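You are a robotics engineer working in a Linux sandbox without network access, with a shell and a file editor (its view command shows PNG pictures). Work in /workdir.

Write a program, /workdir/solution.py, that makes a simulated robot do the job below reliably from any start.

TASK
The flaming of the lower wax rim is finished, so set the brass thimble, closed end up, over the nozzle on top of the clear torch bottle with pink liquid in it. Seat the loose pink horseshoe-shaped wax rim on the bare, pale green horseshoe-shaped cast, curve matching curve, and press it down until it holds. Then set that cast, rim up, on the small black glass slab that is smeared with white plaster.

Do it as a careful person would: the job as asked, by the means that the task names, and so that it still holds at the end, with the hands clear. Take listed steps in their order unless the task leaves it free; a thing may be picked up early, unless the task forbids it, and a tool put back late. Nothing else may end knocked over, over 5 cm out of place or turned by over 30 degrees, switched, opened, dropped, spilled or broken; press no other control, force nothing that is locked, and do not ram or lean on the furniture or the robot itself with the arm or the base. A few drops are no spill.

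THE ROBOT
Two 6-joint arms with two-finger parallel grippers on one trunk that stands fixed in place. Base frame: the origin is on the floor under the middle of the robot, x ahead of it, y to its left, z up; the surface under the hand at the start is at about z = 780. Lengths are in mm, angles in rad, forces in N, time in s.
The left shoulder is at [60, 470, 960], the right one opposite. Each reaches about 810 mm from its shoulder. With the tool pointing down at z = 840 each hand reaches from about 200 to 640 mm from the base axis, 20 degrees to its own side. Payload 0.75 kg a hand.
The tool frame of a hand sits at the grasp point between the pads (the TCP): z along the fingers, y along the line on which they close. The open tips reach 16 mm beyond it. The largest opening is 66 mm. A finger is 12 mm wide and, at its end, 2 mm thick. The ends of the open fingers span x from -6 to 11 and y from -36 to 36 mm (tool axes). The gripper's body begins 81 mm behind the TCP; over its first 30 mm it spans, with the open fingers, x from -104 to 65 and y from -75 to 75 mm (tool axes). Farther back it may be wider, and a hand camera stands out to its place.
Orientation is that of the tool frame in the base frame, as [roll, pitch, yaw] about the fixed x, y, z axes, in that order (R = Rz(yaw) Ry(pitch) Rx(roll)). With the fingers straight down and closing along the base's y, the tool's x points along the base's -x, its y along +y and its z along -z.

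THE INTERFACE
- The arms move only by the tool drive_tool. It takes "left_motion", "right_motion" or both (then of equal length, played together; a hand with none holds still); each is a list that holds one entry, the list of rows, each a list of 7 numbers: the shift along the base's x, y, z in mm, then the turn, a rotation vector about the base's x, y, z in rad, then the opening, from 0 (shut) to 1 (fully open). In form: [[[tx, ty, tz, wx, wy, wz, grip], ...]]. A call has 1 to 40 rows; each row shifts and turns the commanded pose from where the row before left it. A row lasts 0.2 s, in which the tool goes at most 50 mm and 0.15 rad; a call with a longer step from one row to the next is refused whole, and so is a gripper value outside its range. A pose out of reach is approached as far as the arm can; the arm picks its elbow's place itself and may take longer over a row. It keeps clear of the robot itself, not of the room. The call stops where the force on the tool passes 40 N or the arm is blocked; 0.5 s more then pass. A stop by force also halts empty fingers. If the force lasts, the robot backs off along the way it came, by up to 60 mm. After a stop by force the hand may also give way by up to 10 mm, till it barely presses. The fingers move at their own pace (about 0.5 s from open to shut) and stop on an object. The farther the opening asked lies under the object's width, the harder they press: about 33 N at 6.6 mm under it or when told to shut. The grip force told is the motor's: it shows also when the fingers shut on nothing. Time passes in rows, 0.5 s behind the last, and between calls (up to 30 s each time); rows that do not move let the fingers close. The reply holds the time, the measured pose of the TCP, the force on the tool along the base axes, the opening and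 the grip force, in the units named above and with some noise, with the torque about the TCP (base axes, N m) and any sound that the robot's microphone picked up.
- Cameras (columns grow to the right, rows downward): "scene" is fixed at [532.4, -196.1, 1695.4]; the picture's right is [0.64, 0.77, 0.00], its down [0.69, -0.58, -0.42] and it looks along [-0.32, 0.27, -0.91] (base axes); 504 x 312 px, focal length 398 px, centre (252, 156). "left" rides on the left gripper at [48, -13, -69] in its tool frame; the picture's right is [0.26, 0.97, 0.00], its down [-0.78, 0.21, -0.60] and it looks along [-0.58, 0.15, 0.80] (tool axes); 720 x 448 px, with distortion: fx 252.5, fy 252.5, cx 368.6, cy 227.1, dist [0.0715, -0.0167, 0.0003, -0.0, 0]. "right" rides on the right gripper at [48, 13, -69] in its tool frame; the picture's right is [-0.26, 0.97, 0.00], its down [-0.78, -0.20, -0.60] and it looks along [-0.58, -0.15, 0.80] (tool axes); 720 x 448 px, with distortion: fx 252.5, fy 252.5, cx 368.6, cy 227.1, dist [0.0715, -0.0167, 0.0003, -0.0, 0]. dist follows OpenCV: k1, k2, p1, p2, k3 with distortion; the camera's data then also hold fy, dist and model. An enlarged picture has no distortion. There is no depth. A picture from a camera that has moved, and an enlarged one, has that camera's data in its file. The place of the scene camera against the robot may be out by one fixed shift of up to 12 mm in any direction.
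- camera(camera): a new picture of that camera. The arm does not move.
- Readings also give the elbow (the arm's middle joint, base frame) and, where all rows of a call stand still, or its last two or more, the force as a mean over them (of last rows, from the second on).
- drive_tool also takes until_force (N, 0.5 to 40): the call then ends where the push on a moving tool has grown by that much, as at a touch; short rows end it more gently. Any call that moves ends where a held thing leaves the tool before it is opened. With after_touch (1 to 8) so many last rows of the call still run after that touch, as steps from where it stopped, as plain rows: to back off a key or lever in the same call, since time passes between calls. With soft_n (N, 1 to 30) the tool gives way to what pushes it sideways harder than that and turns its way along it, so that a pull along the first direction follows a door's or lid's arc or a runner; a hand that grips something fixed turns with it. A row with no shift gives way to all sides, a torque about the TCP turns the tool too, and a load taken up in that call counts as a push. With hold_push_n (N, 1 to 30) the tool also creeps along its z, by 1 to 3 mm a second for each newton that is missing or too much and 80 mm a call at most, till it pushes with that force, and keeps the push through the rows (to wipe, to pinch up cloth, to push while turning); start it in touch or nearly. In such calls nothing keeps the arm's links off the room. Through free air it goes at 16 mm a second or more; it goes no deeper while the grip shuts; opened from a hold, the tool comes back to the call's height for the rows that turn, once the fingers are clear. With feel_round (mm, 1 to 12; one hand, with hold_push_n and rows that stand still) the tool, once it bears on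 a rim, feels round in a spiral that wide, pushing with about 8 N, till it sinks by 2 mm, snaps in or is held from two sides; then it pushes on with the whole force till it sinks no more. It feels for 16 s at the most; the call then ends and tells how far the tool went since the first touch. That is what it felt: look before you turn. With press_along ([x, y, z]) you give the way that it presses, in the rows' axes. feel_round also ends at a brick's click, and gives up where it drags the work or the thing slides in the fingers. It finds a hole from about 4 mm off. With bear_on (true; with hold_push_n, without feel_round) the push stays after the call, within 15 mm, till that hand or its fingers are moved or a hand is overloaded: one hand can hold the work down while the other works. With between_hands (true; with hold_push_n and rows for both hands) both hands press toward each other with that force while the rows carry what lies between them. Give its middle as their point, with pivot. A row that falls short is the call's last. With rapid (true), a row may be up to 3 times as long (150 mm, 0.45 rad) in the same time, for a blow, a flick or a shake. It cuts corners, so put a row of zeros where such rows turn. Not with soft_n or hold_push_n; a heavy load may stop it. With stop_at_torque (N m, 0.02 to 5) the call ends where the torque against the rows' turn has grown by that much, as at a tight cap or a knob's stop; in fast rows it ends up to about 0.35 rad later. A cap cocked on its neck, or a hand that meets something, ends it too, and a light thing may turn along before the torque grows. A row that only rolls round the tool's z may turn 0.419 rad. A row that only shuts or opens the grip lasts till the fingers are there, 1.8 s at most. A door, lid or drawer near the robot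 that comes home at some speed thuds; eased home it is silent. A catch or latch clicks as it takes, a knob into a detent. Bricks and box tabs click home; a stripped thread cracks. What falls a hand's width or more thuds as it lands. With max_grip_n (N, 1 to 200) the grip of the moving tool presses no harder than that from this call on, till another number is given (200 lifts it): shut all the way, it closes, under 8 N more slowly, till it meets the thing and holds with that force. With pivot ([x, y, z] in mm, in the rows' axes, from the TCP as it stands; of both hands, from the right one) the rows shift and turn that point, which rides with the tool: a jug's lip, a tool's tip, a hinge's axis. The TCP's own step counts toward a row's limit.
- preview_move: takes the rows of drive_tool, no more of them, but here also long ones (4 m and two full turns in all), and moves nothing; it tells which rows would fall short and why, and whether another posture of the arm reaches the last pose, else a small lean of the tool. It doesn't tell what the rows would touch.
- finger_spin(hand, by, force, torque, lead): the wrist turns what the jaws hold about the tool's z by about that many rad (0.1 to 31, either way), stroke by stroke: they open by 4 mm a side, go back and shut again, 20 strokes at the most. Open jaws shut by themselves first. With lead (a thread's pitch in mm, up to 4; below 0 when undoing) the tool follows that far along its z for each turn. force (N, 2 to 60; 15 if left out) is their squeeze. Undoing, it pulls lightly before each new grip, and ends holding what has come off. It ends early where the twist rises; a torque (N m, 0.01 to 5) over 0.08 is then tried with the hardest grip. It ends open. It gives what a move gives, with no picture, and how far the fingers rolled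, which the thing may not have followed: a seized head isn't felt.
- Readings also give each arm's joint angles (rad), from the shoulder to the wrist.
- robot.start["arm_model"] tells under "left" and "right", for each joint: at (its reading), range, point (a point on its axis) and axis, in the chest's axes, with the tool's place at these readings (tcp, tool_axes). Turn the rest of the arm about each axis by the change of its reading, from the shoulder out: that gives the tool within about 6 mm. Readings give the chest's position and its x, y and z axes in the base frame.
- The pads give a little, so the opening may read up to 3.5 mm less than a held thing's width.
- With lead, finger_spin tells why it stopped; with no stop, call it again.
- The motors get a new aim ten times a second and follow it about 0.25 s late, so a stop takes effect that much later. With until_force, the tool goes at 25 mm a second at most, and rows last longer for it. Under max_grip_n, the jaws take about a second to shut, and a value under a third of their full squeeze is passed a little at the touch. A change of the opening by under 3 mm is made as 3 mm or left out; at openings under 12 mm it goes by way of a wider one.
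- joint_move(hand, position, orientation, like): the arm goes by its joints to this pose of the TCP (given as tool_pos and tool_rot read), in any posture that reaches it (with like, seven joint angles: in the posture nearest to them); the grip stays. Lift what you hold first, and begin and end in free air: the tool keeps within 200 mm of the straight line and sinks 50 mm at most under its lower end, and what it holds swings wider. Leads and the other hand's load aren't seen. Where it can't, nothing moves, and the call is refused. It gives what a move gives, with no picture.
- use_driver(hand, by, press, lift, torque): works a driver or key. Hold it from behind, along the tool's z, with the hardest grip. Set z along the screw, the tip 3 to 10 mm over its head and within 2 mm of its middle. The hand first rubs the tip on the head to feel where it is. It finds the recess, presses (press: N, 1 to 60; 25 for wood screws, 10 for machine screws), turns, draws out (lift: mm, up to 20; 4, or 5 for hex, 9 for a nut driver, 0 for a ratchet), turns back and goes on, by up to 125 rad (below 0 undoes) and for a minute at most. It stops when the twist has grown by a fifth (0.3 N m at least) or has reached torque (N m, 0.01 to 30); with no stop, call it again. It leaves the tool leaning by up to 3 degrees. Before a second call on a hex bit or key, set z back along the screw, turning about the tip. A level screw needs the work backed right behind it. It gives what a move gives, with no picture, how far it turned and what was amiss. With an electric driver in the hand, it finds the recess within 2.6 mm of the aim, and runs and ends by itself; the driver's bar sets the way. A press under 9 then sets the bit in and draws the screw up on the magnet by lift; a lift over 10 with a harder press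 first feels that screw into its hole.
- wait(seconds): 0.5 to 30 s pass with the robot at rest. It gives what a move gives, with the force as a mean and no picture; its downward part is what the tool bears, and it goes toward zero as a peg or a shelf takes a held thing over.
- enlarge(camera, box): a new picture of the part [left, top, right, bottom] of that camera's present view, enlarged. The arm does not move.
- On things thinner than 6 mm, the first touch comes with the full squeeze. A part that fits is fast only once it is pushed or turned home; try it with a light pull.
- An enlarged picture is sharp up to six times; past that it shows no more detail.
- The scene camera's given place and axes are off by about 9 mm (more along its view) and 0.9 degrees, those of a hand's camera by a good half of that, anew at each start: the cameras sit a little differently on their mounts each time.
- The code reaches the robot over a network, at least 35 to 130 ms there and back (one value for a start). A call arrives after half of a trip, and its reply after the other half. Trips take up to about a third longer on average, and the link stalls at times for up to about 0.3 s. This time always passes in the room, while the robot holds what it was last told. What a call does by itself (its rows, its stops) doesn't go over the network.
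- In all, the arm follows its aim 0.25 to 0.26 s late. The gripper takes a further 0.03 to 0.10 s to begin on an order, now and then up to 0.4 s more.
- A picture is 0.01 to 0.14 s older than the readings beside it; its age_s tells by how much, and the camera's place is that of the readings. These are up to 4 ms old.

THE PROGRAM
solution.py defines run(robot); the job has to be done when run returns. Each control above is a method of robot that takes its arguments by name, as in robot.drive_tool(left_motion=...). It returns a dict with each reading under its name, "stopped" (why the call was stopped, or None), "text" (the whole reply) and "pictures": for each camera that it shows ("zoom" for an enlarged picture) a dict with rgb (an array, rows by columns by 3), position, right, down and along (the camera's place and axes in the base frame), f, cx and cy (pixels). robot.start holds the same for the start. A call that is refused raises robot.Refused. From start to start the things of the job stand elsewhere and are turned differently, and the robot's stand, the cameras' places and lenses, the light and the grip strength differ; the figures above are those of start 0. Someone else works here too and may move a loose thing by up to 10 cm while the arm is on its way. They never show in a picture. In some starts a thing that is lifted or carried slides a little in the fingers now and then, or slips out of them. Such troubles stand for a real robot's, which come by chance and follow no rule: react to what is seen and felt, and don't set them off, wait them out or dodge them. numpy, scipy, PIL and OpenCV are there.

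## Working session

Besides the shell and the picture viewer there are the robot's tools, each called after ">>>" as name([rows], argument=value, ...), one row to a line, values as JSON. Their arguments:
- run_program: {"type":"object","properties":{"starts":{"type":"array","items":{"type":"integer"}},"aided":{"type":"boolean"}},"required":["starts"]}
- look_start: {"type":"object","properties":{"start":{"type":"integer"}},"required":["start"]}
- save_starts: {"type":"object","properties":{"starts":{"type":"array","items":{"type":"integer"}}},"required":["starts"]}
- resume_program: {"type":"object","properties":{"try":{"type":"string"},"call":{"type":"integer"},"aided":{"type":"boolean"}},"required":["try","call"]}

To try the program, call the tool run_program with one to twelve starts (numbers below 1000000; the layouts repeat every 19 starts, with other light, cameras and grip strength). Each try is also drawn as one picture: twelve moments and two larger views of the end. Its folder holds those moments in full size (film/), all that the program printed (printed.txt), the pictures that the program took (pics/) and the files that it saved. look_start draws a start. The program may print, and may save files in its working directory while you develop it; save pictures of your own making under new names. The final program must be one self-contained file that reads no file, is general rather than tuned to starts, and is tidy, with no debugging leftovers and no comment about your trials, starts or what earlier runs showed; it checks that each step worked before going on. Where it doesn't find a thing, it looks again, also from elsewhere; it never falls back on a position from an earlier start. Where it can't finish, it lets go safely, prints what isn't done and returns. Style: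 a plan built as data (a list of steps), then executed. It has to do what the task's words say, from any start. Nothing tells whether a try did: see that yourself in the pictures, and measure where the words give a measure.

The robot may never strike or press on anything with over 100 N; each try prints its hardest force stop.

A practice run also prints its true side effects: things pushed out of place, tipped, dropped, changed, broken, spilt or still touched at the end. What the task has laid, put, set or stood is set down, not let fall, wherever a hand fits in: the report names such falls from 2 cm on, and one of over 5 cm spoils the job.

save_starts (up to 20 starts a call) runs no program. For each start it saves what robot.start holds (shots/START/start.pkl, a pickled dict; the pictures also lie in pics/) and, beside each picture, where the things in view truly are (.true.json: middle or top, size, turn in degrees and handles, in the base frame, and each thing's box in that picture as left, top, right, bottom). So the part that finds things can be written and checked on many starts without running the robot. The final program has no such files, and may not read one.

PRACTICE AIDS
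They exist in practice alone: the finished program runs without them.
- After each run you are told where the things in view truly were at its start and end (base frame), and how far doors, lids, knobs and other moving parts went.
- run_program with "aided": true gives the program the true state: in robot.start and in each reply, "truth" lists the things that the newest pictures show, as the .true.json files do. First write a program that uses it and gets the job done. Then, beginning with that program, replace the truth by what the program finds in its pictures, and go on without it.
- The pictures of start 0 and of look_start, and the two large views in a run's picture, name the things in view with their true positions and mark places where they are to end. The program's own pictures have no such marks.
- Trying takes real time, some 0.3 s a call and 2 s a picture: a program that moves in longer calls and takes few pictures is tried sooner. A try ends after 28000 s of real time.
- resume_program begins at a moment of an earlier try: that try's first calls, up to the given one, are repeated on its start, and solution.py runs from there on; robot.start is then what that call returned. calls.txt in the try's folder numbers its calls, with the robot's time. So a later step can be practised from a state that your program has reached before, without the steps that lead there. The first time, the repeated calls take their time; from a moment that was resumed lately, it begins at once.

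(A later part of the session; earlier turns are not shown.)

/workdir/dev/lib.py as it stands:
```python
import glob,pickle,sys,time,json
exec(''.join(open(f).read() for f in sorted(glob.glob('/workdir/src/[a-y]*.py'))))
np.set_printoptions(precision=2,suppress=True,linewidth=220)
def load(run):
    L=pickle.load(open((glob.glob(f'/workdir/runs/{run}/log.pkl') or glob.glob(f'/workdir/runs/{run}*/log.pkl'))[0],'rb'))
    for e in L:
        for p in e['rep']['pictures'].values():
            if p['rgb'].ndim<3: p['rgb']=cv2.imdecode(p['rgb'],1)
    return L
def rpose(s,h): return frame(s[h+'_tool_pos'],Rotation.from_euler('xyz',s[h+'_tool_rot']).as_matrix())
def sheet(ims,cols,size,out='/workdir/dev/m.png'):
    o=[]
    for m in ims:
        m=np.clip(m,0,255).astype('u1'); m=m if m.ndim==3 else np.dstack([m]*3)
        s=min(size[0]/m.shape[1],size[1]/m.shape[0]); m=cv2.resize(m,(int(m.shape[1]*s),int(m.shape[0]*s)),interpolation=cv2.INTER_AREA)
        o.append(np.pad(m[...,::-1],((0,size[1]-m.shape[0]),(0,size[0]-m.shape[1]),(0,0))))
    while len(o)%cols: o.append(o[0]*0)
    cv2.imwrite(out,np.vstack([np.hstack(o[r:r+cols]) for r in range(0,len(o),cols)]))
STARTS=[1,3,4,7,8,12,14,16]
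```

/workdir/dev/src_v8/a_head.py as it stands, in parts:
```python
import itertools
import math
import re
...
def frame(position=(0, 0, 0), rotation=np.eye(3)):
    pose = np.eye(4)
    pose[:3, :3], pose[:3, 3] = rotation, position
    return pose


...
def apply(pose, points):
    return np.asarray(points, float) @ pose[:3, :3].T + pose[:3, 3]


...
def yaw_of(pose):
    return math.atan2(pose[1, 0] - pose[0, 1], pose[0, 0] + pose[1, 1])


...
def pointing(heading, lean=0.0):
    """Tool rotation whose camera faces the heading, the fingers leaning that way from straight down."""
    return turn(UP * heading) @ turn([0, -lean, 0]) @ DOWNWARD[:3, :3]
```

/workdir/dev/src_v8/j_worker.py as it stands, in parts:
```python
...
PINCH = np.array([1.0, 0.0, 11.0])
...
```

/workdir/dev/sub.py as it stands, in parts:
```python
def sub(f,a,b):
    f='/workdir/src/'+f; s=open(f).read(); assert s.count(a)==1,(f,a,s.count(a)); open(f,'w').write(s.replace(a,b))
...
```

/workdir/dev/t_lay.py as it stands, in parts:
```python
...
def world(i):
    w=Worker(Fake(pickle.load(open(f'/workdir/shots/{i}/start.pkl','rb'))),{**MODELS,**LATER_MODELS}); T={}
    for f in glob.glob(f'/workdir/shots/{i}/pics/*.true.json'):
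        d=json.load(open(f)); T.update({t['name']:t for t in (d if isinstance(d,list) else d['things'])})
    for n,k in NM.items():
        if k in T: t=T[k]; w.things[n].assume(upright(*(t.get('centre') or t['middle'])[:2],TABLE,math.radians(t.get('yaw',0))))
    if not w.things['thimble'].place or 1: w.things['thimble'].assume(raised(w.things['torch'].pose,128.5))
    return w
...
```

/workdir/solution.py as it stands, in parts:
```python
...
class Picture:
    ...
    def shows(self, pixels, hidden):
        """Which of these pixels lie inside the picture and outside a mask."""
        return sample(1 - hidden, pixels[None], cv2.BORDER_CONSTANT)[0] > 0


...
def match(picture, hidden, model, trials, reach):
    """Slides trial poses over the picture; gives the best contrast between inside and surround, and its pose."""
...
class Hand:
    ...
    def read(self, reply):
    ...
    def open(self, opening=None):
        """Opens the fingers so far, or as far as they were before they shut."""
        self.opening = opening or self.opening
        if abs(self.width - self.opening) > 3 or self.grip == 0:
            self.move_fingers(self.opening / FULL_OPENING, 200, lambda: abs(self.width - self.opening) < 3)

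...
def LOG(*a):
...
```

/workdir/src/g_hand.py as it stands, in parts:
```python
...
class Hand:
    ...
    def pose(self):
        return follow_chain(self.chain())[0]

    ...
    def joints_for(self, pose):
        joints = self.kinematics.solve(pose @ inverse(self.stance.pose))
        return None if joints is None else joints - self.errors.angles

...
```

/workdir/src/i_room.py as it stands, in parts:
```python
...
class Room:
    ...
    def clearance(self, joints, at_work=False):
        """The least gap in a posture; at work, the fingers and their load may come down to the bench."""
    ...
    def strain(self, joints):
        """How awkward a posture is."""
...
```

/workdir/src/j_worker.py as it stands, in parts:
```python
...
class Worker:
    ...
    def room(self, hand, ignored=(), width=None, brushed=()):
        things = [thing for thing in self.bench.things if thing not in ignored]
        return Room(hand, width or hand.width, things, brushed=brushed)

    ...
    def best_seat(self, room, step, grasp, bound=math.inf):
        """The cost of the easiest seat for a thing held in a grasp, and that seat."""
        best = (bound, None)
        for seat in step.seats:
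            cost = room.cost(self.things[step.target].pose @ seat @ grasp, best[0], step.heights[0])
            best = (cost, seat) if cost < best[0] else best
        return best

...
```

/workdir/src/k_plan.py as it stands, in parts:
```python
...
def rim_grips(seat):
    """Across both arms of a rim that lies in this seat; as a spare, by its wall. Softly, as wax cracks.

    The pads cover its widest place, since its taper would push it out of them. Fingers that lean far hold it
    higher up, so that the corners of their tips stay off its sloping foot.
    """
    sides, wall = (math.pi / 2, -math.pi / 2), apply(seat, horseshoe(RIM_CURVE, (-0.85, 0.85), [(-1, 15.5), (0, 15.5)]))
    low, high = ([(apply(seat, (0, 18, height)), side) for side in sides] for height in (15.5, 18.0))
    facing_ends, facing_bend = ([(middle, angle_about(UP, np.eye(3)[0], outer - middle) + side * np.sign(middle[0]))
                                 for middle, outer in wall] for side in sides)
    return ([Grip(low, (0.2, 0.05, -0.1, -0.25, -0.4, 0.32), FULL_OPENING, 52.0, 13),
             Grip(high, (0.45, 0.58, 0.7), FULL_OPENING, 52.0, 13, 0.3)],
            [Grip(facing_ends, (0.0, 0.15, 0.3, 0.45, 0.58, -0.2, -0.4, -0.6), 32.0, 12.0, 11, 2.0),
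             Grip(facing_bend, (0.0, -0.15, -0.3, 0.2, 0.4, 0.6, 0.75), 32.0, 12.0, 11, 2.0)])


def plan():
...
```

```bash
cd /workdir/dev; export OMP_NUM_THREADS=1; cat t_lay.py | head -30; cat > t_12.py <<'E'
from t_lay import *
for i in (12,7):
  w=world(i); st=plan()[1]; print(i,[ (n,t.pose[:2,3].round(),round(math.degrees(yaw_of(t.pose)))) for n,t in w.things.items() if t.place])
  t=w.things['rim']
  for h in w.hands:
    for side in (1,-1):
      for lean in (-.4,-.25,0.05,.32,.45,.58,.7,.8):
        o=[]
        for y in (10,14,16,18):
            gr=frame((0,y,18 if lean>.4 else 15.5),pointing(side*math.pi/2,lean))@frame(-PINCH); R=w.room(h,[t],66); j=h.joints_for(t.pose@gr)
            if j is None: continue
            c=w.best_seat(w.room(h,[t,w.things['cast']],66),st,gr)[0]
            if c<math.inf and R.strain(j)<math.inf: o.append(f'y{y}: st {R.strain(j):.1f} gap {R.clearance(j,True):.0f} del {c:.1f}')
        if o: print(' ',h.side,side,lean,*o,sep=' | ')
E
python3 t_12.py | cut -c1-220
```

```text
from lib import *
import lib
lib.LOG=lambda *a:None
class Fake:
    def __init__(s,start): s.start=start
print([[round(math.degrees(wrapped(h))) for _,h in g.holds] for g in rim_grips(np.eye(4))[1]])
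NM={'thimble':'tall snuffing thimble','torch':'alcohol torch','rim':'lower wax rim','cast':'lower jaw cast','slab':'mixing slab'}
def world(i):
    w=Worker(Fake(pickle.load(open(f'/workdir/shots/{i}/start.pkl','rb'))),{**MODELS,**LATER_MODELS}); T={}
    for f in glob.glob(f'/workdir/shots/{i}/pics/*.true.json'):
        d=json.load(open(f)); T.update({t['name']:t for t in (d if isinstance(d,list) else d['things'])})
    for n,k in NM.items():
        if k in T: t=T[k]; w.things[n].assume(upright(*(t.get('centre') or t['middle'])[:2],TABLE,math.radians(t.get('yaw',0))))
    if not w.things['thimble'].place or 1: w.things['thimble'].assume(raised(w.things['torch'].pose,128.5))
    return w
def tell(w,st):
    h,g,gr=w.best_grasp(st)
    if h is None: return None
    t=w.things[st.thing]; P=t.pose@gr
    gap=w.room(h,[t],g.opening).clearance(h.joints_for(P),True)
    return f'{h.side[0]} op{g.opening:.0f} d{g.drawback:.0f} lean {math.acos(-P[2,2]):.2f} gap {gap:.0f}'
if __name__=='__main__':
  for i in range(19):
    w=world(i); o=[]
    for st in plan()[1:]:
        if st.thing in LATER_MODELS: w.things['cast with the rim'].assume(w.things['cast'].pose); w.things['cast'].place=w.things['rim'].place=None
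        o.append(tell(w,st) or 'ASIDE '+str(tell(w,w.on_free_bench(Step('',st.thing,'bench',st.grips+st.spare_grips)))))
    print(i,' | '.join(o))
[[102, 78], [-78, -102]]
12 [('thimble', array([392., -57.]), 95), ('torch', array([392., -57.]), 95), ('rim', array([344.,  20.]), -90), ('cast', array([443., 250.]), 152), ('slab', array([463.,  56.]), -5), ('bench', array([0., 0.]), 0)]
  | left | 1 | -0.4 | y10: st 2.2 gap -2 del 0.1 | y14: st 2.5 gap -2 del 0.1 | y16: st 2.7 gap -2 del 0.1
  | left | 1 | -0.25 | y10: st 0.8 gap -2 del 0.1 | y14: st 0.9 gap -2 del 0.1 | y16: st 1.0 gap -2 del 0.1 | y18: st 1.0 gap -2 del 0.1
  | left | 1 | 0.05 | y10: st 0.0 gap -2 del 0.1 | y14: st 0.0 gap -2 del 0.1 | y16: st 0.0 gap -2 del 0.1 | y18: st 0.0 gap -2 del 0.1
  | left | 1 | 0.32 | y10: st 0.1 gap -1 del 0.2 | y14: st 0.1 gap -2 del 0.2 | y16: st 0.1 gap -2 del 0.2 | y18: st 0.1 gap -2 del 0.2
  | left | 1 | 0.45 | y10: st 0.2 gap 3 del 0.2 | y14: st 0.2 gap 1 del 0.2 | y16: st 0.2 gap -0 del 0.2 | y18: st 0.2 gap -2 del 0.2
  | left | 1 | 0.58 | y10: st 0.3 gap 9 del 0.3 | y14: st 0.3 gap 5 del 0.3 | y16: st 0.3 gap 4 del 0.3 | y18: st 0.3 gap 3 del 0.3
  | left | 1 | 0.7 | y10: st 0.4 gap 11 del 0.4 | y14: st 0.4 gap 8 del 0.4 | y16: st 0.4 gap 7 del 0.4 | y18: st 0.4 gap 6 del 0.4
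  | left | 1 | 0.8 | y10: st 0.6 gap 12 del 0.5 | y14: st 0.6 gap 10 del 0.5 | y16: st 0.6 gap 8 del 0.5 | y18: st 0.6 gap 7 del 0.5
  | left | -1 | -0.4 | y10: st 0.2 gap 7 del 0.1 | y14: st 0.2 gap 3 del 0.1 | y16: st 0.2 gap 2 del 0.1 | y18: st 0.2 gap -0 del 0.1
  | left | -1 | -0.25 | y10: st 0.1 gap -0 del 0.1 | y14: st 0.1 gap -2 del 0.1 | y16: st 0.1 gap -2 del 0.1 | y18: st 0.1 gap -2 del 0.1
  | left | -1 | 0.05 | y10: st 0.2 gap -2 del 0.1 | y14: st 0.2 gap -2 del 0.1 | y16: st 0.2 gap -2 del 0.1 | y18: st 0.3 gap -2 del 0.1
  | left | -1 | 0.32 | y10: st 1.3 gap -2 del 0.2 | y14: st 1.5 gap -2 del 0.2 | y16: st 1.6 gap -2 del 0.2 | y18: st 1.7 gap -2 del 0.2
7 [('thimble', array([406., -32.]), -10), ('torch', array([406., -32.]), -10), ('rim', array([394.,  70.]), -90), ('cast', array([404., 286.]), 50), ('slab', array([518., 140.]), 68), ('bench', array([0., 0.]), 0)]
  | left | 1 | -0.4 | y10: st 2.0 gap -1 del 1.3 | y14: st 2.3 gap -0 del 1.4 | y16: st 2.5 gap 0 del 1.4 | y18: st 2.7 gap 0 del 1.4
  | left | 1 | -0.25 | y10: st 0.6 gap -2 del 0.6 | y14: st 0.7 gap -2 del 0.6 | y16: st 0.7 gap -2 del 0.6 | y18: st 0.8 gap -2 del 0.6
  | left | 1 | 0.05 | y10: st 0.0 gap -2 del 0.9 | y14: st 0.0 gap -2 del 0.9 | y16: st 0.0 gap -2 del 0.9 | y18: st 0.0 gap -2 del 0.9
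  | left | -1 | -0.4 | y10: st 0.2 gap -1 del 0.0 | y14: st 0.2 gap -2 del 0.0 | y16: st 0.2 gap -2 del 0.0 | y18: st 0.2 gap -2 del 0.0
  | left | -1 | -0.25 | y10: st 0.2 gap -2 del 0.0 | y14: st 0.2 gap -2 del 0.0 | y16: st 0.2 gap -2 del 0.0 | y18: st 0.2 gap -2 del 0.0
  | left | -1 | 0.05 | y10: st 0.2 gap -2 del 0.0 | y14: st 0.2 gap -2 del 0.0 | y16: st 0.2 gap -2 del 0.0 | y18: st 0.2 gap -2 del 0.0
  | left | -1 | 0.32 | y10: st 1.1 gap -2 del 0.5 | y14: st 1.3 gap -2 del 0.6 | y16: st 1.4 gap -1 del 0.6 | y18: st 1.5 gap -1 del 0.6
  | left | -1 | 0.45 | y10: st 2.8 gap -1 del 1.5
```

```bash
cd /workdir/dev; export OMP_NUM_THREADS=1; python3 - <<'E'
from sub import *
sub('k_plan.py','''    low, high = ([(apply(seat, (0, 18, height)), side) for side in sides] for height in (15.5, 18.0))''','''    low, high = ([(apply(seat, point), side) for side in sides] for point in ((0, 18, 15.5), (0, 15, 18)))''')
sub('a_head.py','''import itertools
''','''"""Caps the torch with the thimble, presses the wax rim onto the cast and sets the cast on the glass slab.

plan() lists the steps as data and a Worker carries them out. Each thing is found by fitting the outline of its
model to the pictures. All fits go into one survey, which also works out how far the cameras and the joints are
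from their readings, so that a hand is steered by what its camera shows. Each step is checked before the next;
after a slip or a failed check, the things are sought again and what is left of the step is done anew.

Lengths are in mm, angles in rad and forces in N. Poses are 4 x 4 matrices, in the base frame unless said otherwise.
"""

import itertools
''')
E
cat > final.py <<'E'
import glob,re,ast,collections
s=''.join(open(f).read() for f in sorted(glob.glob('/workdir/src/[a-y]*.py')))
s=''.join(l for l in s.splitlines(True) if not re.match(r' *LOG\(',l))
assert 'LOG' not in s
open('/workdir/solution.py','w').write(s)
t=ast.parse(s); used=collections.Counter()
for n in ast.walk(t):
    if isinstance(n,ast.Name) and isinstance(n.ctx,ast.Load): used[n.id]+=1
    if isinstance(n,ast.Attribute) and isinstance(n.ctx,ast.Load): used[n.attr]+=1
for n in ast.walk(t):
    if isinstance(n,(ast.FunctionDef,ast.ClassDef)) and not used[n.name] and not n.name.startswith('__'): print('unused def',n.name)
    if isinstance(n,ast.Name) and isinstance(n.ctx,ast.Store) and not used[n.id] and n.id!='_': print('unused name',n.id,n.lineno)
    if isinstance(n,ast.Attribute) and isinstance(n.ctx,ast.Store) and not used[n.attr]: print('unused attr',n.attr,n.lineno)
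    if isinstance(n,ast.FunctionDef):
        ld={m.id for m in ast.walk(n) if isinstance(m,ast.Name) and isinstance(m.ctx,ast.Load)}
        for v in {m.id for m in ast.walk(n) if isinstance(m,ast.Name) and isinstance(m.ctx,ast.Store)}|{a.arg for a in n.args.args}:
            if v not in ld and v not in('_','self'): print('unused local',v,'in',n.name)
print(len(s.splitlines()),'lines, longest',max(map(len,s.splitlines())))
E
python3 final.py; cd ..; bash dev/mk.sh
```

```text
unused local blue in pink
unused local blue in mint
unused local blue in blush
unused local green in white
unused local blue in black
unused local blue in charcoal
unused def run
1627 lines, longest 120
```

>>> run_program(starts=[169,170,171,173,193,197,221,179,185,177])

```text
start 169: the program ran to its end; ended at 118 s after 82 calls; force stops 0; side effects: none; picture: runs/041_start169/film.png
truly, at the start (base frame, mm): tall snuffing thimble middle [267.0, -206.0, 797.0], turned -112.0 degrees; torch head middle [467.0, -126.0, 916.0], turned -41.0 degrees; lower jaw cast middle [326.0, 81.0, 791.0], turned -128.0 degrees; mixing slab middle [508.0, 73.0, 782.0], turned 105.0 degrees; alcohol torch middle [467.0, -126.0, 843.0], turned -41.0 degrees; lower wax rim middle [344.0, -30.0, 790.0], turned -90.0 degrees; plaster lump middle [475.0, 99.0, 789.0], turned 108.0 degrees; hot rim plate middle [570.0, -184.0, 789.0], turned -87.0 degrees; sponge middle [555.0, -400.0, 796.0]
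truly, at the end (base frame, mm): tall snuffing thimble middle [466.0, -126.0, 926.0], turned 155.0 degrees; torch head middle [467.0, -126.0, 916.0], turned -41.0 degrees; lower jaw cast middle [523.0, 52.0, 796.0], turned 46.0 degrees; mixing slab middle [508.0, 73.0, 782.0], turned 106.0 degrees; alcohol torch middle [467.0, -126.0, 843.0], turned -41.0 degrees; sponge middle [555.0, -400.0, 796.0]; plaster lump middle [475.0, 99.0, 789.0], turned 109.0 degrees
truly, parts that move: curing box door turns from 0 (shut) to 115 (open) degrees: 0 at the start, 0 to 0 on the way, 0 at the end; tooth box lid turns from 0 (shut) to 170 (open) degrees: -0 at the start, -0 to -0 on the way, -0 at the end; tooth box lid turns from 0 (shut) to 170 (open) degrees: -0 at the start, -0 to -0 on the way, -0 at the end; tooth box lid turns from 0 (shut) to 170 (open) degrees: -0 at the start, -0 to -0 on the way, -0 at the end; tooth box lid turns from 0 (shut) to 170 (open) degrees: -0 at the start, -0 to -0 on the way, -0 at the end; pliers handle turns from 0 (shut) to -22 (open) degrees: 0 at the start, 0 to 0 on the way, 0 at the end

start 170: the program ran to its end; ended at 124 s after 91 calls; force stops 0; side effects: none; picture: runs/041_start170/film.png
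truly, at the start (base frame, mm): tall snuffing thimble middle [254.0, 46.0, 797.0], turned 32.0 degrees; torch head middle [447.0, -186.0, 916.0], turned 89.0 degrees; lower jaw cast middle [284.0, 136.0, 791.0], turned 18.0 degrees; mixing slab middle [461.0, 71.0, 782.0], turned 1.0 degrees; lower wax rim middle [344.0, 20.0, 790.0], turned -90.0 degrees; alcohol torch middle [447.0, -186.0, 843.0], turned 89.0 degrees; plaster lump middle [495.0, 96.0, 789.0], turned 4.0 degrees; hot rim plate middle [570.0, -134.0, 789.0], turned -87.0 degrees
truly, at the end (base frame, mm): tall snuffing thimble middle [448.0, -187.0, 926.0], turned -151.0 degrees; torch head middle [447.0, -186.0, 916.0], turned 89.0 degrees; lower jaw cast middle [449.0, 55.0, 796.0], turned 61.0 degrees; mixing slab middle [461.0, 71.0, 782.0], turned 1.0 degrees; alcohol torch middle [447.0, -186.0, 843.0], turned 89.0 degrees; sponge middle [555.0, -350.0, 796.0]; lower wax rim middle [453.0, 53.0, 809.0], turned 61.0 degrees; plaster lump middle [495.0, 96.0, 789.0], turned 4.0 degrees
truly, parts that move: curing box door turns from 0 (shut) to 115 (open) degrees: 0 at the start, 0 to 0 on the way, 0 at the end; start button slides from 0 (shut) to 3 (open) mm: -0 at the start, -0 to -0 on the way, -0 at the end; tooth box lid turns from 0 (shut) to 170 (open) degrees: -0 at the start, -0 to -0 on the way, -0 at the end; kitchen scale tare button slides from 0 (shut) to 2 (open) mm: -0 at the start, -0 to -0 on the way, -0 at the end; tooth box lid turns from 0 (shut) to 170 (open) degrees: -0 at the start, -0 to -0 on the way, -0 at the end; tooth box lid turns from 0 (shut) to 170 (open) degrees: -0 at the start, -0 to -0 on the way, -0 at the end

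start 171: the program ran to its end; ended at 119 s after 87 calls; force stops 0; side effects: none; picture: runs/041_start171/film.png
truly, at the start (base frame, mm): tall snuffing thimble middle [325.0, -228.0, 797.0], turned -35.0 degrees; torch head middle [473.0, -75.0, 916.0], turned 21.0 degrees; lower jaw cast middle [295.0, 145.0, 791.0], turned -15.0 degrees; mixing slab middle [476.0, 79.0, 782.0], turned 144.0 degrees; lower wax rim middle [344.0, 20.0, 790.0], turned -90.0 degrees; plaster lump middle [434.0, 79.0, 789.0], turned 147.0 degrees; alcohol torch middle [473.0, -75.0, 843.0], turned 21.0 degrees; hot rim plate middle [570.0, -134.0, 789.0], turned -87.0 degrees
truly, at the end (base frame, mm): tall snuffing thimble middle [471.0, -76.0, 926.0], turned 81.0 degrees; torch head middle [473.0, -75.0, 916.0], turned 21.0 degrees; lower jaw cast middle [506.0, 74.0, 796.0], turned 69.0 degrees; mixing slab middle [476.0, 79.0, 782.0], turned 144.0 degrees; sponge middle [555.0, -350.0, 796.0]; alcohol torch middle [473.0, -75.0, 843.0], turned 21.0 degrees; plaster lump middle [434.0, 79.0, 789.0], turned 147.0 degrees
truly, parts that move: curing box door turns from 0 (shut) to 115 (open) degrees: 0 at the start, 0 to 0 on the way, 0 at the end; start button slides from 0 (shut) to 3 (open) mm: -0 at the start, -0 to -0 on the way, -0 at the end; tooth box lid turns from 0 (shut) to 170 (open) degrees: -0 at the start, -0 to -0 on the way, -0 at the end; tooth box lid turns from 0 (shut) to 170 (open) degrees: -0 at the start, -0 to -0 on the way, -0 at the end; tooth box lid turns from 0 (shut) to 170 (open) degrees: -0 at the start, -0 to -0 on the way, -0 at the end; pliers handle turns from 0 (shut) to -22 (open) degrees: 0 at the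 start, 0 to 0 on the way, 0 at the end

start 173: the program ran to its end; ended at 112 s after 87 calls; force stops 0; side effects: none; picture: runs/041_start173/film.png
truly, at the start (base frame, mm): tall snuffing thimble middle [437.0, 7.0, 797.0], turned 104.0 degrees; torch head middle [351.0, -140.0, 916.0], turned 95.0 degrees; lower jaw cast middle [334.0, 252.0, 791.0], turned 36.0 degrees; mixing slab middle [468.0, 109.0, 782.0], turned 80.0 degrees; alcohol torch middle [351.0, -140.0, 843.0], turned 95.0 degrees; lower wax rim middle [344.0, 20.0, 790.0], turned -90.0 degrees; plaster lump middle [449.0, 147.0, 789.0], turned 83.0 degrees; hot rim plate middle [570.0, -134.0, 789.0], turned -87.0 degrees
truly, at the end (base frame, mm): tall snuffing thimble middle [350.0, -140.0, 926.0], turned 81.0 degrees; torch head middle [351.0, -140.0, 916.0], turned 95.0 degrees; lower jaw cast middle [476.0, 77.0, 796.0], turned 50.0 degrees; mixing slab middle [468.0, 109.0, 782.0], turned 80.0 degrees; alcohol torch middle [351.0, -140.0, 843.0], turned 95.0 degrees; plaster lump middle [449.0, 147.0, 789.0], turned 83.0 degrees; sponge middle [555.0, -350.0, 796.0]; lower wax rim middle [480.0, 74.0, 809.0], turned 50.0 degrees
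truly, parts that move: tooth box lid turns from 0 (shut) to 170 (open) degrees: -0 at the start, -0 to -0 on the way, -0 at the end; tooth box lid turns from 0 (shut) to 170 (open) degrees: -0 at the start, -0 to -0 on the way, -0 at the end; tooth box lid turns from 0 (shut) to 170 (open) degrees: -0 at the start, -0 to -0 on the way, -0 at the end; curing box door turns from 0 (shut) to 115 (open) degrees: 0 at the start, 0 to 0 on the way, 0 at the end; pliers handle turns from 0 (shut) to -22 (open) degrees: 0 at the start, 0 to 0 on the way, 0 at the end

start 193: the program ran to its end; ended at 112 s after 83 calls; force stops 0; side effects: none; picture: runs/041_start193/film.png
truly, at the start (base frame, mm): tall snuffing thimble middle [314.0, -157.0, 797.0], turned -54.0 degrees; torch head middle [441.0, -11.0, 916.0], turned 86.0 degrees; lower jaw cast middle [347.0, 173.0, 791.0], turned -15.0 degrees; mixing slab middle [490.0, 117.0, 782.0], turned -38.0 degrees; alcohol torch middle [441.0, -11.0, 843.0], turned 86.0 degrees; lower wax rim middle [344.0, 20.0, 790.0], turned -90.0 degrees; plaster lump middle [532.0, 116.0, 789.0], turned -35.0 degrees; hot rim plate middle [570.0, -134.0, 789.0], turned -87.0 degrees; wax stick middle [679.0, 243.0, 785.0], turned -117.0 degrees; wax spatula middle [684.0, 280.0, 790.0], turned -130.0 degrees; wax stick middle [694.0, 239.0, 786.0], turned -120.0 degrees
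truly, at the end (base frame, mm): tall snuffing thimble middle [440.0, -13.0, 926.0], turned 46.0 degrees; torch head middle [441.0, -11.0, 916.0], turned 86.0 degrees; lower jaw cast middle [469.0, 122.0, 796.0], turned 52.0 degrees; mixing slab middle [490.0, 117.0, 782.0], turned -38.0 degrees; lower wax rim middle [473.0, 118.0, 809.0], turned 52.0 degrees; sponge middle [555.0, -350.0, 796.0]; alcohol torch middle [441.0, -11.0, 843.0], turned 86.0 degrees
truly, parts that move: tooth box lid turns from 0 (shut) to 170 (open) degrees: -0 at the start, -0 to -0 on the way, -0 at the end; tooth box lid turns from 0 (shut) to 170 (open) degrees: -0 at the start, -0 to -0 on the way, -0 at the end; tooth box lid turns from 0 (shut) to 170 (open) degrees: -0 at the start, -0 to -0 on the way, -0 at the end; tooth box lid turns from 0 (shut) to 170 (open) degrees: -0 at the start, -0 to -0 on the way, -0 at the end; tooth box lid turns from 0 (shut) to 170 (open) degrees: -0 at the start, -0 to -0 on the way, -0 at the end; pliers handle turns from 0 (shut) to -22 (open) degrees: 0 at the start, 0 to 0 on the way, 0 at the end

start 197: the program ran to its end; ended at 137 s after 107 calls; force stops 0; side effects: none; picture: runs/041_start197/film.png
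truly, at the start (base frame, mm): tall snuffing thimble middle [319.0, -154.0, 797.0], turned -77.0 degrees; torch head middle [406.0, -32.0, 916.0], turned -10.0 degrees; lower jaw cast middle [404.0, 286.0, 791.0], turned 50.0 degrees; mixing slab middle [518.0, 140.0, 782.0], turned 68.0 degrees; alcohol torch middle [406.0, -32.0, 843.0], turned -10.0 degrees; lower wax rim middle [394.0, 70.0, 790.0], turned -90.0 degrees; plaster lump middle [507.0, 181.0, 789.0], turned 71.0 degrees; hot rim plate middle [620.0, -84.0, 789.0], turned -87.0 degrees
truly, at the end (base frame, mm): tall snuffing thimble middle [405.0, -32.0, 926.0], turned -133.0 degrees; torch head middle [406.0, -32.0, 916.0], turned -10.0 degrees; lower jaw cast middle [404.0, 286.0, 791.0], turned 50.0 degrees; mixing slab middle [518.0, 140.0, 782.0], turned 68.0 degrees; lower wax rim middle [398.0, 240.0, 792.0], turned -6.0 degrees; plaster lump middle [507.0, 181.0, 789.0], turned 71.0 degrees; alcohol torch middle [406.0, -32.0, 843.0], turned -10.0 degrees
truly, parts that move: top drawer slides from 0 (shut) to 320 (open) mm: 0 at the start, 0 to 0 on the way, 0 at the end; middle drawer slides from 0 (shut) to 320 (open) mm: 0 at the start, 0 to 0 on the way, 0 at the end; curing box door turns from 0 (shut) to 115 (open) degrees: 0 at the start, 0 to 0 on the way, 0 at the end; tooth box lid turns from 0 (shut) to 170 (open) degrees: -0 at the start, -0 to -0 on the way, -0 at the end; pliers handle turns from 0 (shut) to -22 (open) degrees: 0 at the start, 0 to 0 on the way, 0 at the end; tooth box lid turns from 0 (shut) to 170 (open) degrees: -0 at the start, -0 to -0 on the way, -0 at the end; tooth box lid turns from 0 (shut) to 170 (open) degrees: -0 at the start, -0 to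 -0 on the way, -0 at the end
stopped in row 8 (left hand): the held thing left the tool; the commanded pose is now the measured one
stopped in row 30 (left hand): the held thing left the tool; the commanded pose is now the measured one
no hand can take the rim to the bench
no hand can take the rim to the bench
no hand can take the rim to the bench
no hand can take the rim to the bench
no hand can take the rim to the bench
no hand can take the rim to the bench
Not done: seat the rim on the cast and press it until it holds
Not done: set the cast on the slab

start 221: the program ran to its end; ended at 118 s after 90 calls; force stops 0; side effects: none; picture: runs/041_start221/film.png
truly, at the start (base frame, mm): tall snuffing thimble middle [260.0, -71.0, 797.0], turned 81.0 degrees; torch head middle [392.0, -57.0, 916.0], turned 95.0 degrees; lower jaw cast middle [443.0, 250.0, 791.0], turned 152.0 degrees; mixing slab middle [463.0, 56.0, 782.0], turned -5.0 degrees; alcohol torch middle [392.0, -57.0, 843.0], turned 95.0 degrees; lower wax rim middle [344.0, 20.0, 790.0], turned -90.0 degrees; plaster lump middle [499.0, 78.0, 789.0], turned -2.0 degrees; hot rim plate middle [570.0, -134.0, 789.0], turned -87.0 degrees
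truly, at the end (base frame, mm): tall snuffing thimble middle [393.0, -57.0, 926.0], turned -19.0 degrees; torch head middle [392.0, -57.0, 916.0], turned 95.0 degrees; lower jaw cast middle [433.0, 59.0, 796.0], turned -155.0 degrees; mixing slab middle [463.0, 56.0, 782.0], turned -5.0 degrees; alcohol torch middle [392.0, -57.0, 843.0], turned 95.0 degrees; lower wax rim middle [431.0, 64.0, 809.0], turned -155.0 degrees; sponge middle [555.0, -350.0, 796.0]
truly, parts that move: tooth box lid turns from 0 (shut) to 170 (open) degrees: -0 at the start, -0 to -0 on the way, -0 at the end; curing box door turns from 0 (shut) to 115 (open) degrees: 0 at the start, 0 to 0 on the way, 0 at the end; tooth box lid turns from 0 (shut) to 170 (open) degrees: -0 at the start, -0 to -0 on the way, -0 at the end; tooth box lid turns from 0 (shut) to 170 (open) degrees: -0 at the start, -0 to -0 on the way, -0 at the end; pliers handle turns from 0 (shut) to -22 (open) degrees: 0 at the start, 0 to 0 on the way, 0 at the end

start 179: the program ran to its end; ended at 157 s after 112 calls; force stops 0; side effects: none; picture: runs/041_start179/film.png
truly, at the start (base frame, mm): tall snuffing thimble middle [340.0, -263.0, 797.0], turned 153.0 degrees; torch head middle [406.0, -211.0, 916.0], turned 79.0 degrees; lower jaw cast middle [302.0, 124.0, 791.0], turned 140.0 degrees; mixing slab middle [496.0, 133.0, 782.0], turned -96.0 degrees; alcohol torch middle [406.0, -211.0, 843.0], turned 79.0 degrees; lower wax rim middle [344.0, -30.0, 790.0], turned -90.0 degrees; plaster lump middle [518.0, 96.0, 789.0], turned -93.0 degrees; hot rim plate middle [570.0, -184.0, 789.0], turned -87.0 degrees; sponge middle [555.0, -400.0, 796.0]
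truly, at the end (base frame, mm): tall snuffing thimble middle [404.0, -210.0, 926.0], turned 89.0 degrees; torch head middle [406.0, -211.0, 916.0], turned 79.0 degrees; lower jaw cast middle [486.0, 162.0, 796.0], turned -126.0 degrees; mixing slab middle [496.0, 133.0, 782.0], turned -96.0 degrees; alcohol torch middle [406.0, -211.0, 843.0], turned 79.0 degrees; lower wax rim middle [482.0, 165.0, 809.0], turned -125.0 degrees; sponge middle [555.0, -400.0, 796.0]; hot rim plate middle [570.0, -184.0, 789.0], turned -87.0 degrees
truly, parts that move: kitchen scale tare button slides from 0 (shut) to 2 (open) mm: -0 at the start, -0 to -0 on the way, -0 at the end; curing box door turns from 0 (shut) to 115 (open) degrees: 0 at the start, 0 to 0 on the way, 0 at the end; start button slides from 0 (shut) to 3 (open) mm: -0 at the start, -0 to -0 on the way, -0 at the end; tooth box lid turns from 0 (shut) to 170 (open) degrees: -0 at the start, -0 to -0 on the way, -0 at the end; pliers handle turns from 0 (shut) to -22 (open) degrees: 0 at the start, 0 to 0 on the way, 0 at the end

start 185: the program ran to its end; ended at 130 s after 101 calls; force stops 0; side effects: none; picture: runs/041_start185/film.png
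truly, at the start (base frame, mm): tall snuffing thimble middle [470.0, -19.0, 797.0], turned 86.0 degrees; torch head middle [444.0, -166.0, 916.0], turned -126.0 degrees; lower jaw cast middle [409.0, 276.0, 791.0], turned -53.0 degrees; mixing slab middle [500.0, 129.0, 782.0], turned 172.0 degrees; alcohol torch middle [444.0, -166.0, 843.0], turned -126.0 degrees; lower wax rim middle [394.0, 20.0, 790.0], turned -90.0 degrees; plaster lump middle [463.0, 109.0, 789.0], turned 175.0 degrees; hot rim plate middle [620.0, -134.0, 789.0], turned -87.0 degrees
truly, at the end (base frame, mm): tall snuffing thimble middle [443.0, -167.0, 926.0], turned 49.0 degrees; torch head middle [444.0, -166.0, 916.0], turned -126.0 degrees; lower jaw cast middle [515.0, 142.0, 796.0], turned -128.0 degrees; mixing slab middle [500.0, 129.0, 782.0], turned 172.0 degrees; alcohol torch middle [444.0, -166.0, 843.0], turned -126.0 degrees; lower wax rim middle [511.0, 145.0, 809.0], turned -128.0 degrees; plaster lump middle [463.0, 109.0, 789.0], turned 175.0 degrees
truly, parts that move: tooth box lid turns from 0 (shut) to 170 (open) degrees: -0 at the start, -0 to -0 on the way, -0 at the end; tooth box lid turns from 0 (shut) to 170 (open) degrees: -0 at the start, -0 to -0 on the way, -0 at the end; tooth box lid turns from 0 (shut) to 170 (open) degrees: -0 at the start, -0 to -0 on the way, -0 at the end; curing box door turns from 0 (shut) to 115 (open) degrees: 0 at the start, 0 to 0 on the way, 0 at the end; start button slides from 0 (shut) to 3 (open) mm: -0 at the start, -0 to -0 on the way, -0 at the end; pliers handle turns from 0 (shut) to -22 (open) degrees: 0 at the start, 0 to 0 on the way, 0 at the end
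the thimble is not where it was

start 177: the program ran to its end; ended at 124 s after 94 calls; force stops 0; side effects: none; picture: runs/041_start177/film.png
truly, at the start (base frame, mm): tall snuffing thimble middle [279.0, 17.0, 797.0], turned -81.0 degrees; torch head middle [480.0, -85.0, 916.0], turned -172.0 degrees; lower jaw cast middle [362.0, 164.0, 791.0], turned 142.0 degrees; mixing slab middle [505.0, 125.0, 782.0], turned 33.0 degrees; lower wax rim middle [344.0, 20.0, 790.0], turned -90.0 degrees; alcohol torch middle [480.0, -85.0, 843.0], turned -172.0 degrees; plaster lump middle [520.0, 164.0, 789.0], turned 36.0 degrees; hot rim plate middle [570.0, -134.0, 789.0], turned -87.0 degrees
truly, at the end (base frame, mm): tall snuffing thimble middle [480.0, -84.0, 926.0], turned 140.0 degrees; torch head middle [480.0, -85.0, 916.0], turned -171.0 degrees; lower jaw cast middle [480.0, 111.0, 796.0], turned -117.0 degrees; mixing slab middle [505.0, 125.0, 782.0], turned 33.0 degrees; lower wax rim middle [476.0, 113.0, 809.0], turned -117.0 degrees; sponge middle [555.0, -350.0, 796.0]; alcohol torch middle [480.0, -85.0, 843.0], turned -171.0 degrees; plaster lump middle [520.0, 164.0, 789.0], turned 36.0 degrees
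truly, parts that move: curing box door turns from 0 (shut) to 115 (open) degrees: 0 at the start, 0 to 0 on the way, 0 at the end; tooth box lid turns from 0 (shut) to 170 (open) degrees: -0 at the start, -0 to -0 on the way, -0 at the end; tooth box lid turns from 0 (shut) to 170 (open) degrees: -0 at the start, -0 to -0 on the way, -0 at the end; tooth box lid turns from 0 (shut) to 170 (open) degrees: -0 at the start, -0 to -0 on the way, -0 at the end; tooth box lid turns from 0 (shut) to 170 (open) degrees: -0 at the start, -0 to -0 on the way, -0 at the end; tooth box lid turns from 0 (shut) to 170 (open) degrees: -0 at the start, -0 to -0 on the way, -0 at the end; pliers handle turns from 0 (shut) to -22 (open) degrees: 0 at the start, 0 to 0 on the way, 0 at the end
```

```bash
cd /workdir && f(){ grep -v "follow\|candidate\|align" runs/$1/dev.txt | awk -F'[][]' -v a=$2 -v b=$3 '$2>=a && $2<=b' | sed 's/con 0.00 ag.... *. len//; s/  */ /g' | cut -c1-150; echo; }; f 041_start197 30 82; python3 dev/sum.py 041 | sed 's/\[[0-5]\]v0[0-9]* [a-z]* merit 0...; //g' | cut -c1-200; grep "route\|grasp" runs/041_start179/dev.txt | cut -c1-80 | tr '\n' ';'; ls runs/041_start197/v* | tail -3
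```

```text
[30] accept v030 thimble right merit 0.96 113 sur 1.54 at [401. -29.4 925.8] yaw -48.5 tilt 0.9 rel [ 3.9 -0. 26. ] miss [-0.5 1.9 -0.2 1.8 0.7 0.1]
[30] accept v031 torch right merit 0.93 625 sur 3.31 at [401.4 -31.4 842.8] yaw -3.7 tilt 0.1
[30] rel [-1.4 1.2 -0.2 1. 0.3 0.2]
[33] accept v032 torch right merit 0.98 617 sur 0.90 at [401.4 -31.5 842.8] yaw -3.9 tilt 0.1
[33] accept v033 thimble right merit 0.93 191 sur 0.41 at [400.7 -30.1 925.3] yaw -47.3 tilt 1.0 rel [ -0.5 1.6 128.5] miss [-0. -0.4 0.2 -0.1 -0.3 1.
[33] rel [ -0.5 1.6 128.5 0.9 -0.3 -43.2]
[33] grasp inf None
[33] grasp 3.11 ('left', 32.0, array([-21.7, -4.5, -52.5]))
[33] view rim [0. 0. 0.] 409.48
[33] route right 987.17 0 32.67 100.00
[34] route left 1052.94 0 100.00 56.16
[36] accept v034 rim left merit 0.98 333 sur 2.57 at [390.1 71. 790.6] yaw -90.5 tilt 0.1
[39] accept v035 rim left merit 1.00 327 sur 0.80 at [390.2 71. 790.6] yaw -90.5 tilt 0.1
[41] accept v036 rim left merit 0.99 323 sur 0.61 at [390.2 71. 790.6] yaw -90.5 tilt 0.1
[43] accept v037 rim left merit 1.00 311 sur 0.68 at [390.2 71. 790.6] yaw -90.4 tilt 0.1
[44] width 10.30 9.70
[46] accept v038 rim left merit 1.00 255 sur 1.08 at [390.5 71.8 814.7] yaw -92.6 tilt 0.4 rel [ 12.6 -16.6 31.2] miss [-0.4 -0.9 -0.1 -0.2 0.1 -2.1]
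[46] view bench [0. 0. 0.] 1.00
[46] route left 828.21 0 24.09 31.98
[47] STOP stopped in row 8 (left hand): the held thing left the tool; the commanded pose is now the measured one [377.9 152.9 836.3]
[47] TROUBLE stopped in row 8 (left hand): the held thing left the tool; the commanded pose is now the measured one
[53] accept v039 rim left merit 1.00 185 sur 0.68 at [376.8 127. 788.3] yaw -100.9 tilt 4.2
[53] reject v040 rim right merit 0.00 0
[53] reject v041 rim scene merit 0.38 509
[53] route left 878.08 0 58.26 54.20
[55] accept v042 rim left merit 1.00 420 sur 2.19 at [376.4 128. 790.4] yaw -101.0 tilt 0.5
[55] grasp 0.25 ('left', 66.0, array([ -2.4, 0.3, -56.9]))
[55] view rim [-30. 0. 0.] 468.15
[55] route left 878.82 0 53.03 57.12
[57] accept v043 rim left merit 1.00 391 sur 2.60 at [376.2 128.5 790.9] yaw -101.1 tilt 0.3
[60] accept v044 rim left merit 0.91 314 sur 2.42 at [375.8 128.8 790.7] yaw -101.0 tilt 0.2
[62] accept v045 rim left merit 0.89 290 sur 2.29 at [375.3 128.9 790.3] yaw -100.9 tilt 0.3
[64] accept v046 rim left merit 0.89 288 sur 1.66 at [375.1 129. 790.1] yaw -100.9 tilt 0.4
[65] width 52.70 12.60
[67] accept v047 rim left merit 0.87 235 sur 0.50 at [373.4 129. 810.9] yaw -101.1 tilt 0.3 rel [-17. 0.1 29.8] miss [ 0.1 -0.8 -1.1 -0.4 -0.1 -0.2]
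[67] view cast [ -0. -30. 0.] 422.28
[67] route left 859.50 0 20.39 23.56
[68] STOP stopped in row 30 (left hand): the held thing left the tool; the commanded pose is now the measured one [397.5 233.4 862.8]
[68] TROUBLE stopped in row 30 (left hand): the held thing left the tool; the commanded pose is now the measured one
[74] accept v048 rim left merit 1.00 289 sur 0.52 at [392.5 242.7 790.6] yaw -5.7 tilt 4.6
[74] reject v049 rim right merit 0.00 0
[74] reject v050 rim scene merit 0.50 595
[74] route left 903.90 0 82.95 62.21
[76] accept v051 rim left merit 0.89 384 sur 0.89 at [392.5 242.6 791. ] yaw -5.7 tilt 4.4
[76] grasp inf None
[76] grasp inf None
[76] TROUBLE no hand can take the rim to the bench
[80] accept v052 rim scene merit 0.73 413 sur 1.10 at [393.7 244. 787. ] yaw -5.4 tilt 6.6
[80] accept v053 rim left merit 0.78 346 sur 3.87 at [393.7 242.8 790.8] yaw -6.2 tilt 4.6
[80] reject v054 rim right merit 0.00 0
[80] route left 882.62 0 63.46 62.35
[82] accept v055 rim left merit 0.88 375 sur 3.50 at [393.1 242.5 790.4] yaw -6.0 tilt 4.0
[82] grasp inf None
[82] grasp inf None
[82] TROUBLE no hand can take the rim to the bench

041_start169 [15]route-0.23; [46] SNAP; [76]v060 cast with the rim sur 6
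041_start170 [18]route-0.60; [21]v021 thimble sur 10; [53] SNAP; [56]v048 cast sur 5
041_start171 [50] SNAP; [72]route-0.32
041_start173 [15]route-0.59; [39]route-0.94; [51] SNAP
041_start177 [56] SNAP; [75]route-0.64
041_start179 [39]route-0.82; [55] SNAP; [88]v071 rej thimble scene 0.03; [89]v072 rej cast with the rim scene 0.13; [99]v074 rej cast with the rim scene 0.56; [103]v076 rej thimble left 0.00; [103]v07
041_start185 [8]v016 rej thimble right 0.00; [8] T: the thimble is not where it was; [12]v018 rej thimble left 0.00; [12]v019 rej thimble scene 0.00; [12]route-0.81; [16]route-0.27; [25]route-0.57; [4
041_start193 [15]route-0.59; [37]route-0.58; [44] SNAP; [77]v061 cast with the rim sur 8
041_start197 [19]route-0.18; relay; [47] STOP stopped in row 8 (left hand): the held thing left the tool; the commanded pose is now the measured o; [47] T: stopped in row 8 (left hand): the held thing
041_start221 [15]route-0.79; [17]v020 thimble sur 14; [44]v038 rim sur 9; [54] SNAP; [73]route-0.97
[5] grasp 2.51 ('right', 66.0, array([  6.7,  29. , -48.6]));[5] route left 1060.53 0 47.05 100.00;[6] route right 1061.42 0 100.00 47.75;[17] route right 988.95 0 25.74 24.06;[29] grasp 0.52 ('left', 66.0, array([ 18. ,  -0.1, -54.1]));[29] route right 979.20 0 32.94 100.00;[30] route left 1056.89 0 100.00 53.59;[39] route left 853.48 -0.82 17.27 27.81;[65] grasp 0.11 ('left', 66.0, array([ -7.4,  -8.6, -55.9]));[65] route left 871.92 0 38.81 55.81;[74] route left 843.35 0 24.33 29.48;[86] route left 875.89 0 38.46 100.00;[95] route left 1060.98 0 100.00 100.00;[103] route left 1019.69 0 100.00 100.00;[104] route right 1054.51 0 100.00 63.36;[106] grasp 0.58 ('right', 66.0, array([  0.4,   0.1, -57. ]));[106] route right 1012.47 0 55.40 48.37;[108] grasp 0.15 ('left', 66.0, array([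  7.9,  -7.9, -55.9]));[108] route right 1004.27 0 46.83 100.00;[109] route left 1056.17 0 100.00 55.79;[111] route left 881.90 0 44.67 100.00;runs/041_start197/v069_rim.jpg
runs/041_start197/v070_rim.jpg
runs/041_start197/v071_rim.jpg
```

```bash
cd /workdir/dev; ls; wc -l src/*; cat src/a_head.py src/b_arm.py
```

```text
_t.py
a1.py
a2.py
a3.py
a4.py
a6.py
a7.py
a8.py
a9.py
again.py
again2.py
aslant.py
ba.py
bundle.pkl
bundle.py
carry.py
carve.py
drop.py
e3.py
e4.py
e5.py
e6.py
e7.py
e8.py
errfit.py
exp2_head.py
exp_head.py
faces.py
faces2.py
fault.py
final.py
fing.png
fit_cast.png
fit_rim.png
fitfinger.py
fitshape.py
from.sh
grip.py
hook.py
kin.py
lay.py
lib.py
m.png
m2.png
mk.sh
mont.py
plate.py
probe.py
rel.py
replay.py
seqs.pkl
shapes.pkl
sheet.py
sheet0.png
sheet1.png
show.sh
slab.npy
slips.py
squirt.py
squirt2.py
squirt3.py
src_v1
src_v2
src_v3
src_v4
src_v5
src_v6
src_v7
src_v8
stiff.py
stiff2.py
stiff3.py
stiff4.py
stiff5.py
stiff6.py
sub.py
sum.py
t0.py
t_12.py
t_bulge.py
t_det.py
t_fing.py
t_fing2.py
t_fing3.py
t_fing4.py
t_fing5.py
t_fing6.py
t_fing7.py
t_gap.py
t_kin.py
t_lay.py
t_look.py
t_mc.py
t_near.py
t_r12.py
t_route.py
t_top.py
t_wall.py
tile.py
tips.py
truth.py
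v1.py
v2.py
v3.py
v4.py
walls.py
widths.pywc: 'src/*': No such file or directory
cat: src/a_head.py: No such file or directory
cat: src/b_arm.py: No such file or directory
```

```bash
cd /workdir/dev; cat src/k_plan.py
```

```text
cat: src/k_plan.py: No such file or directory
```

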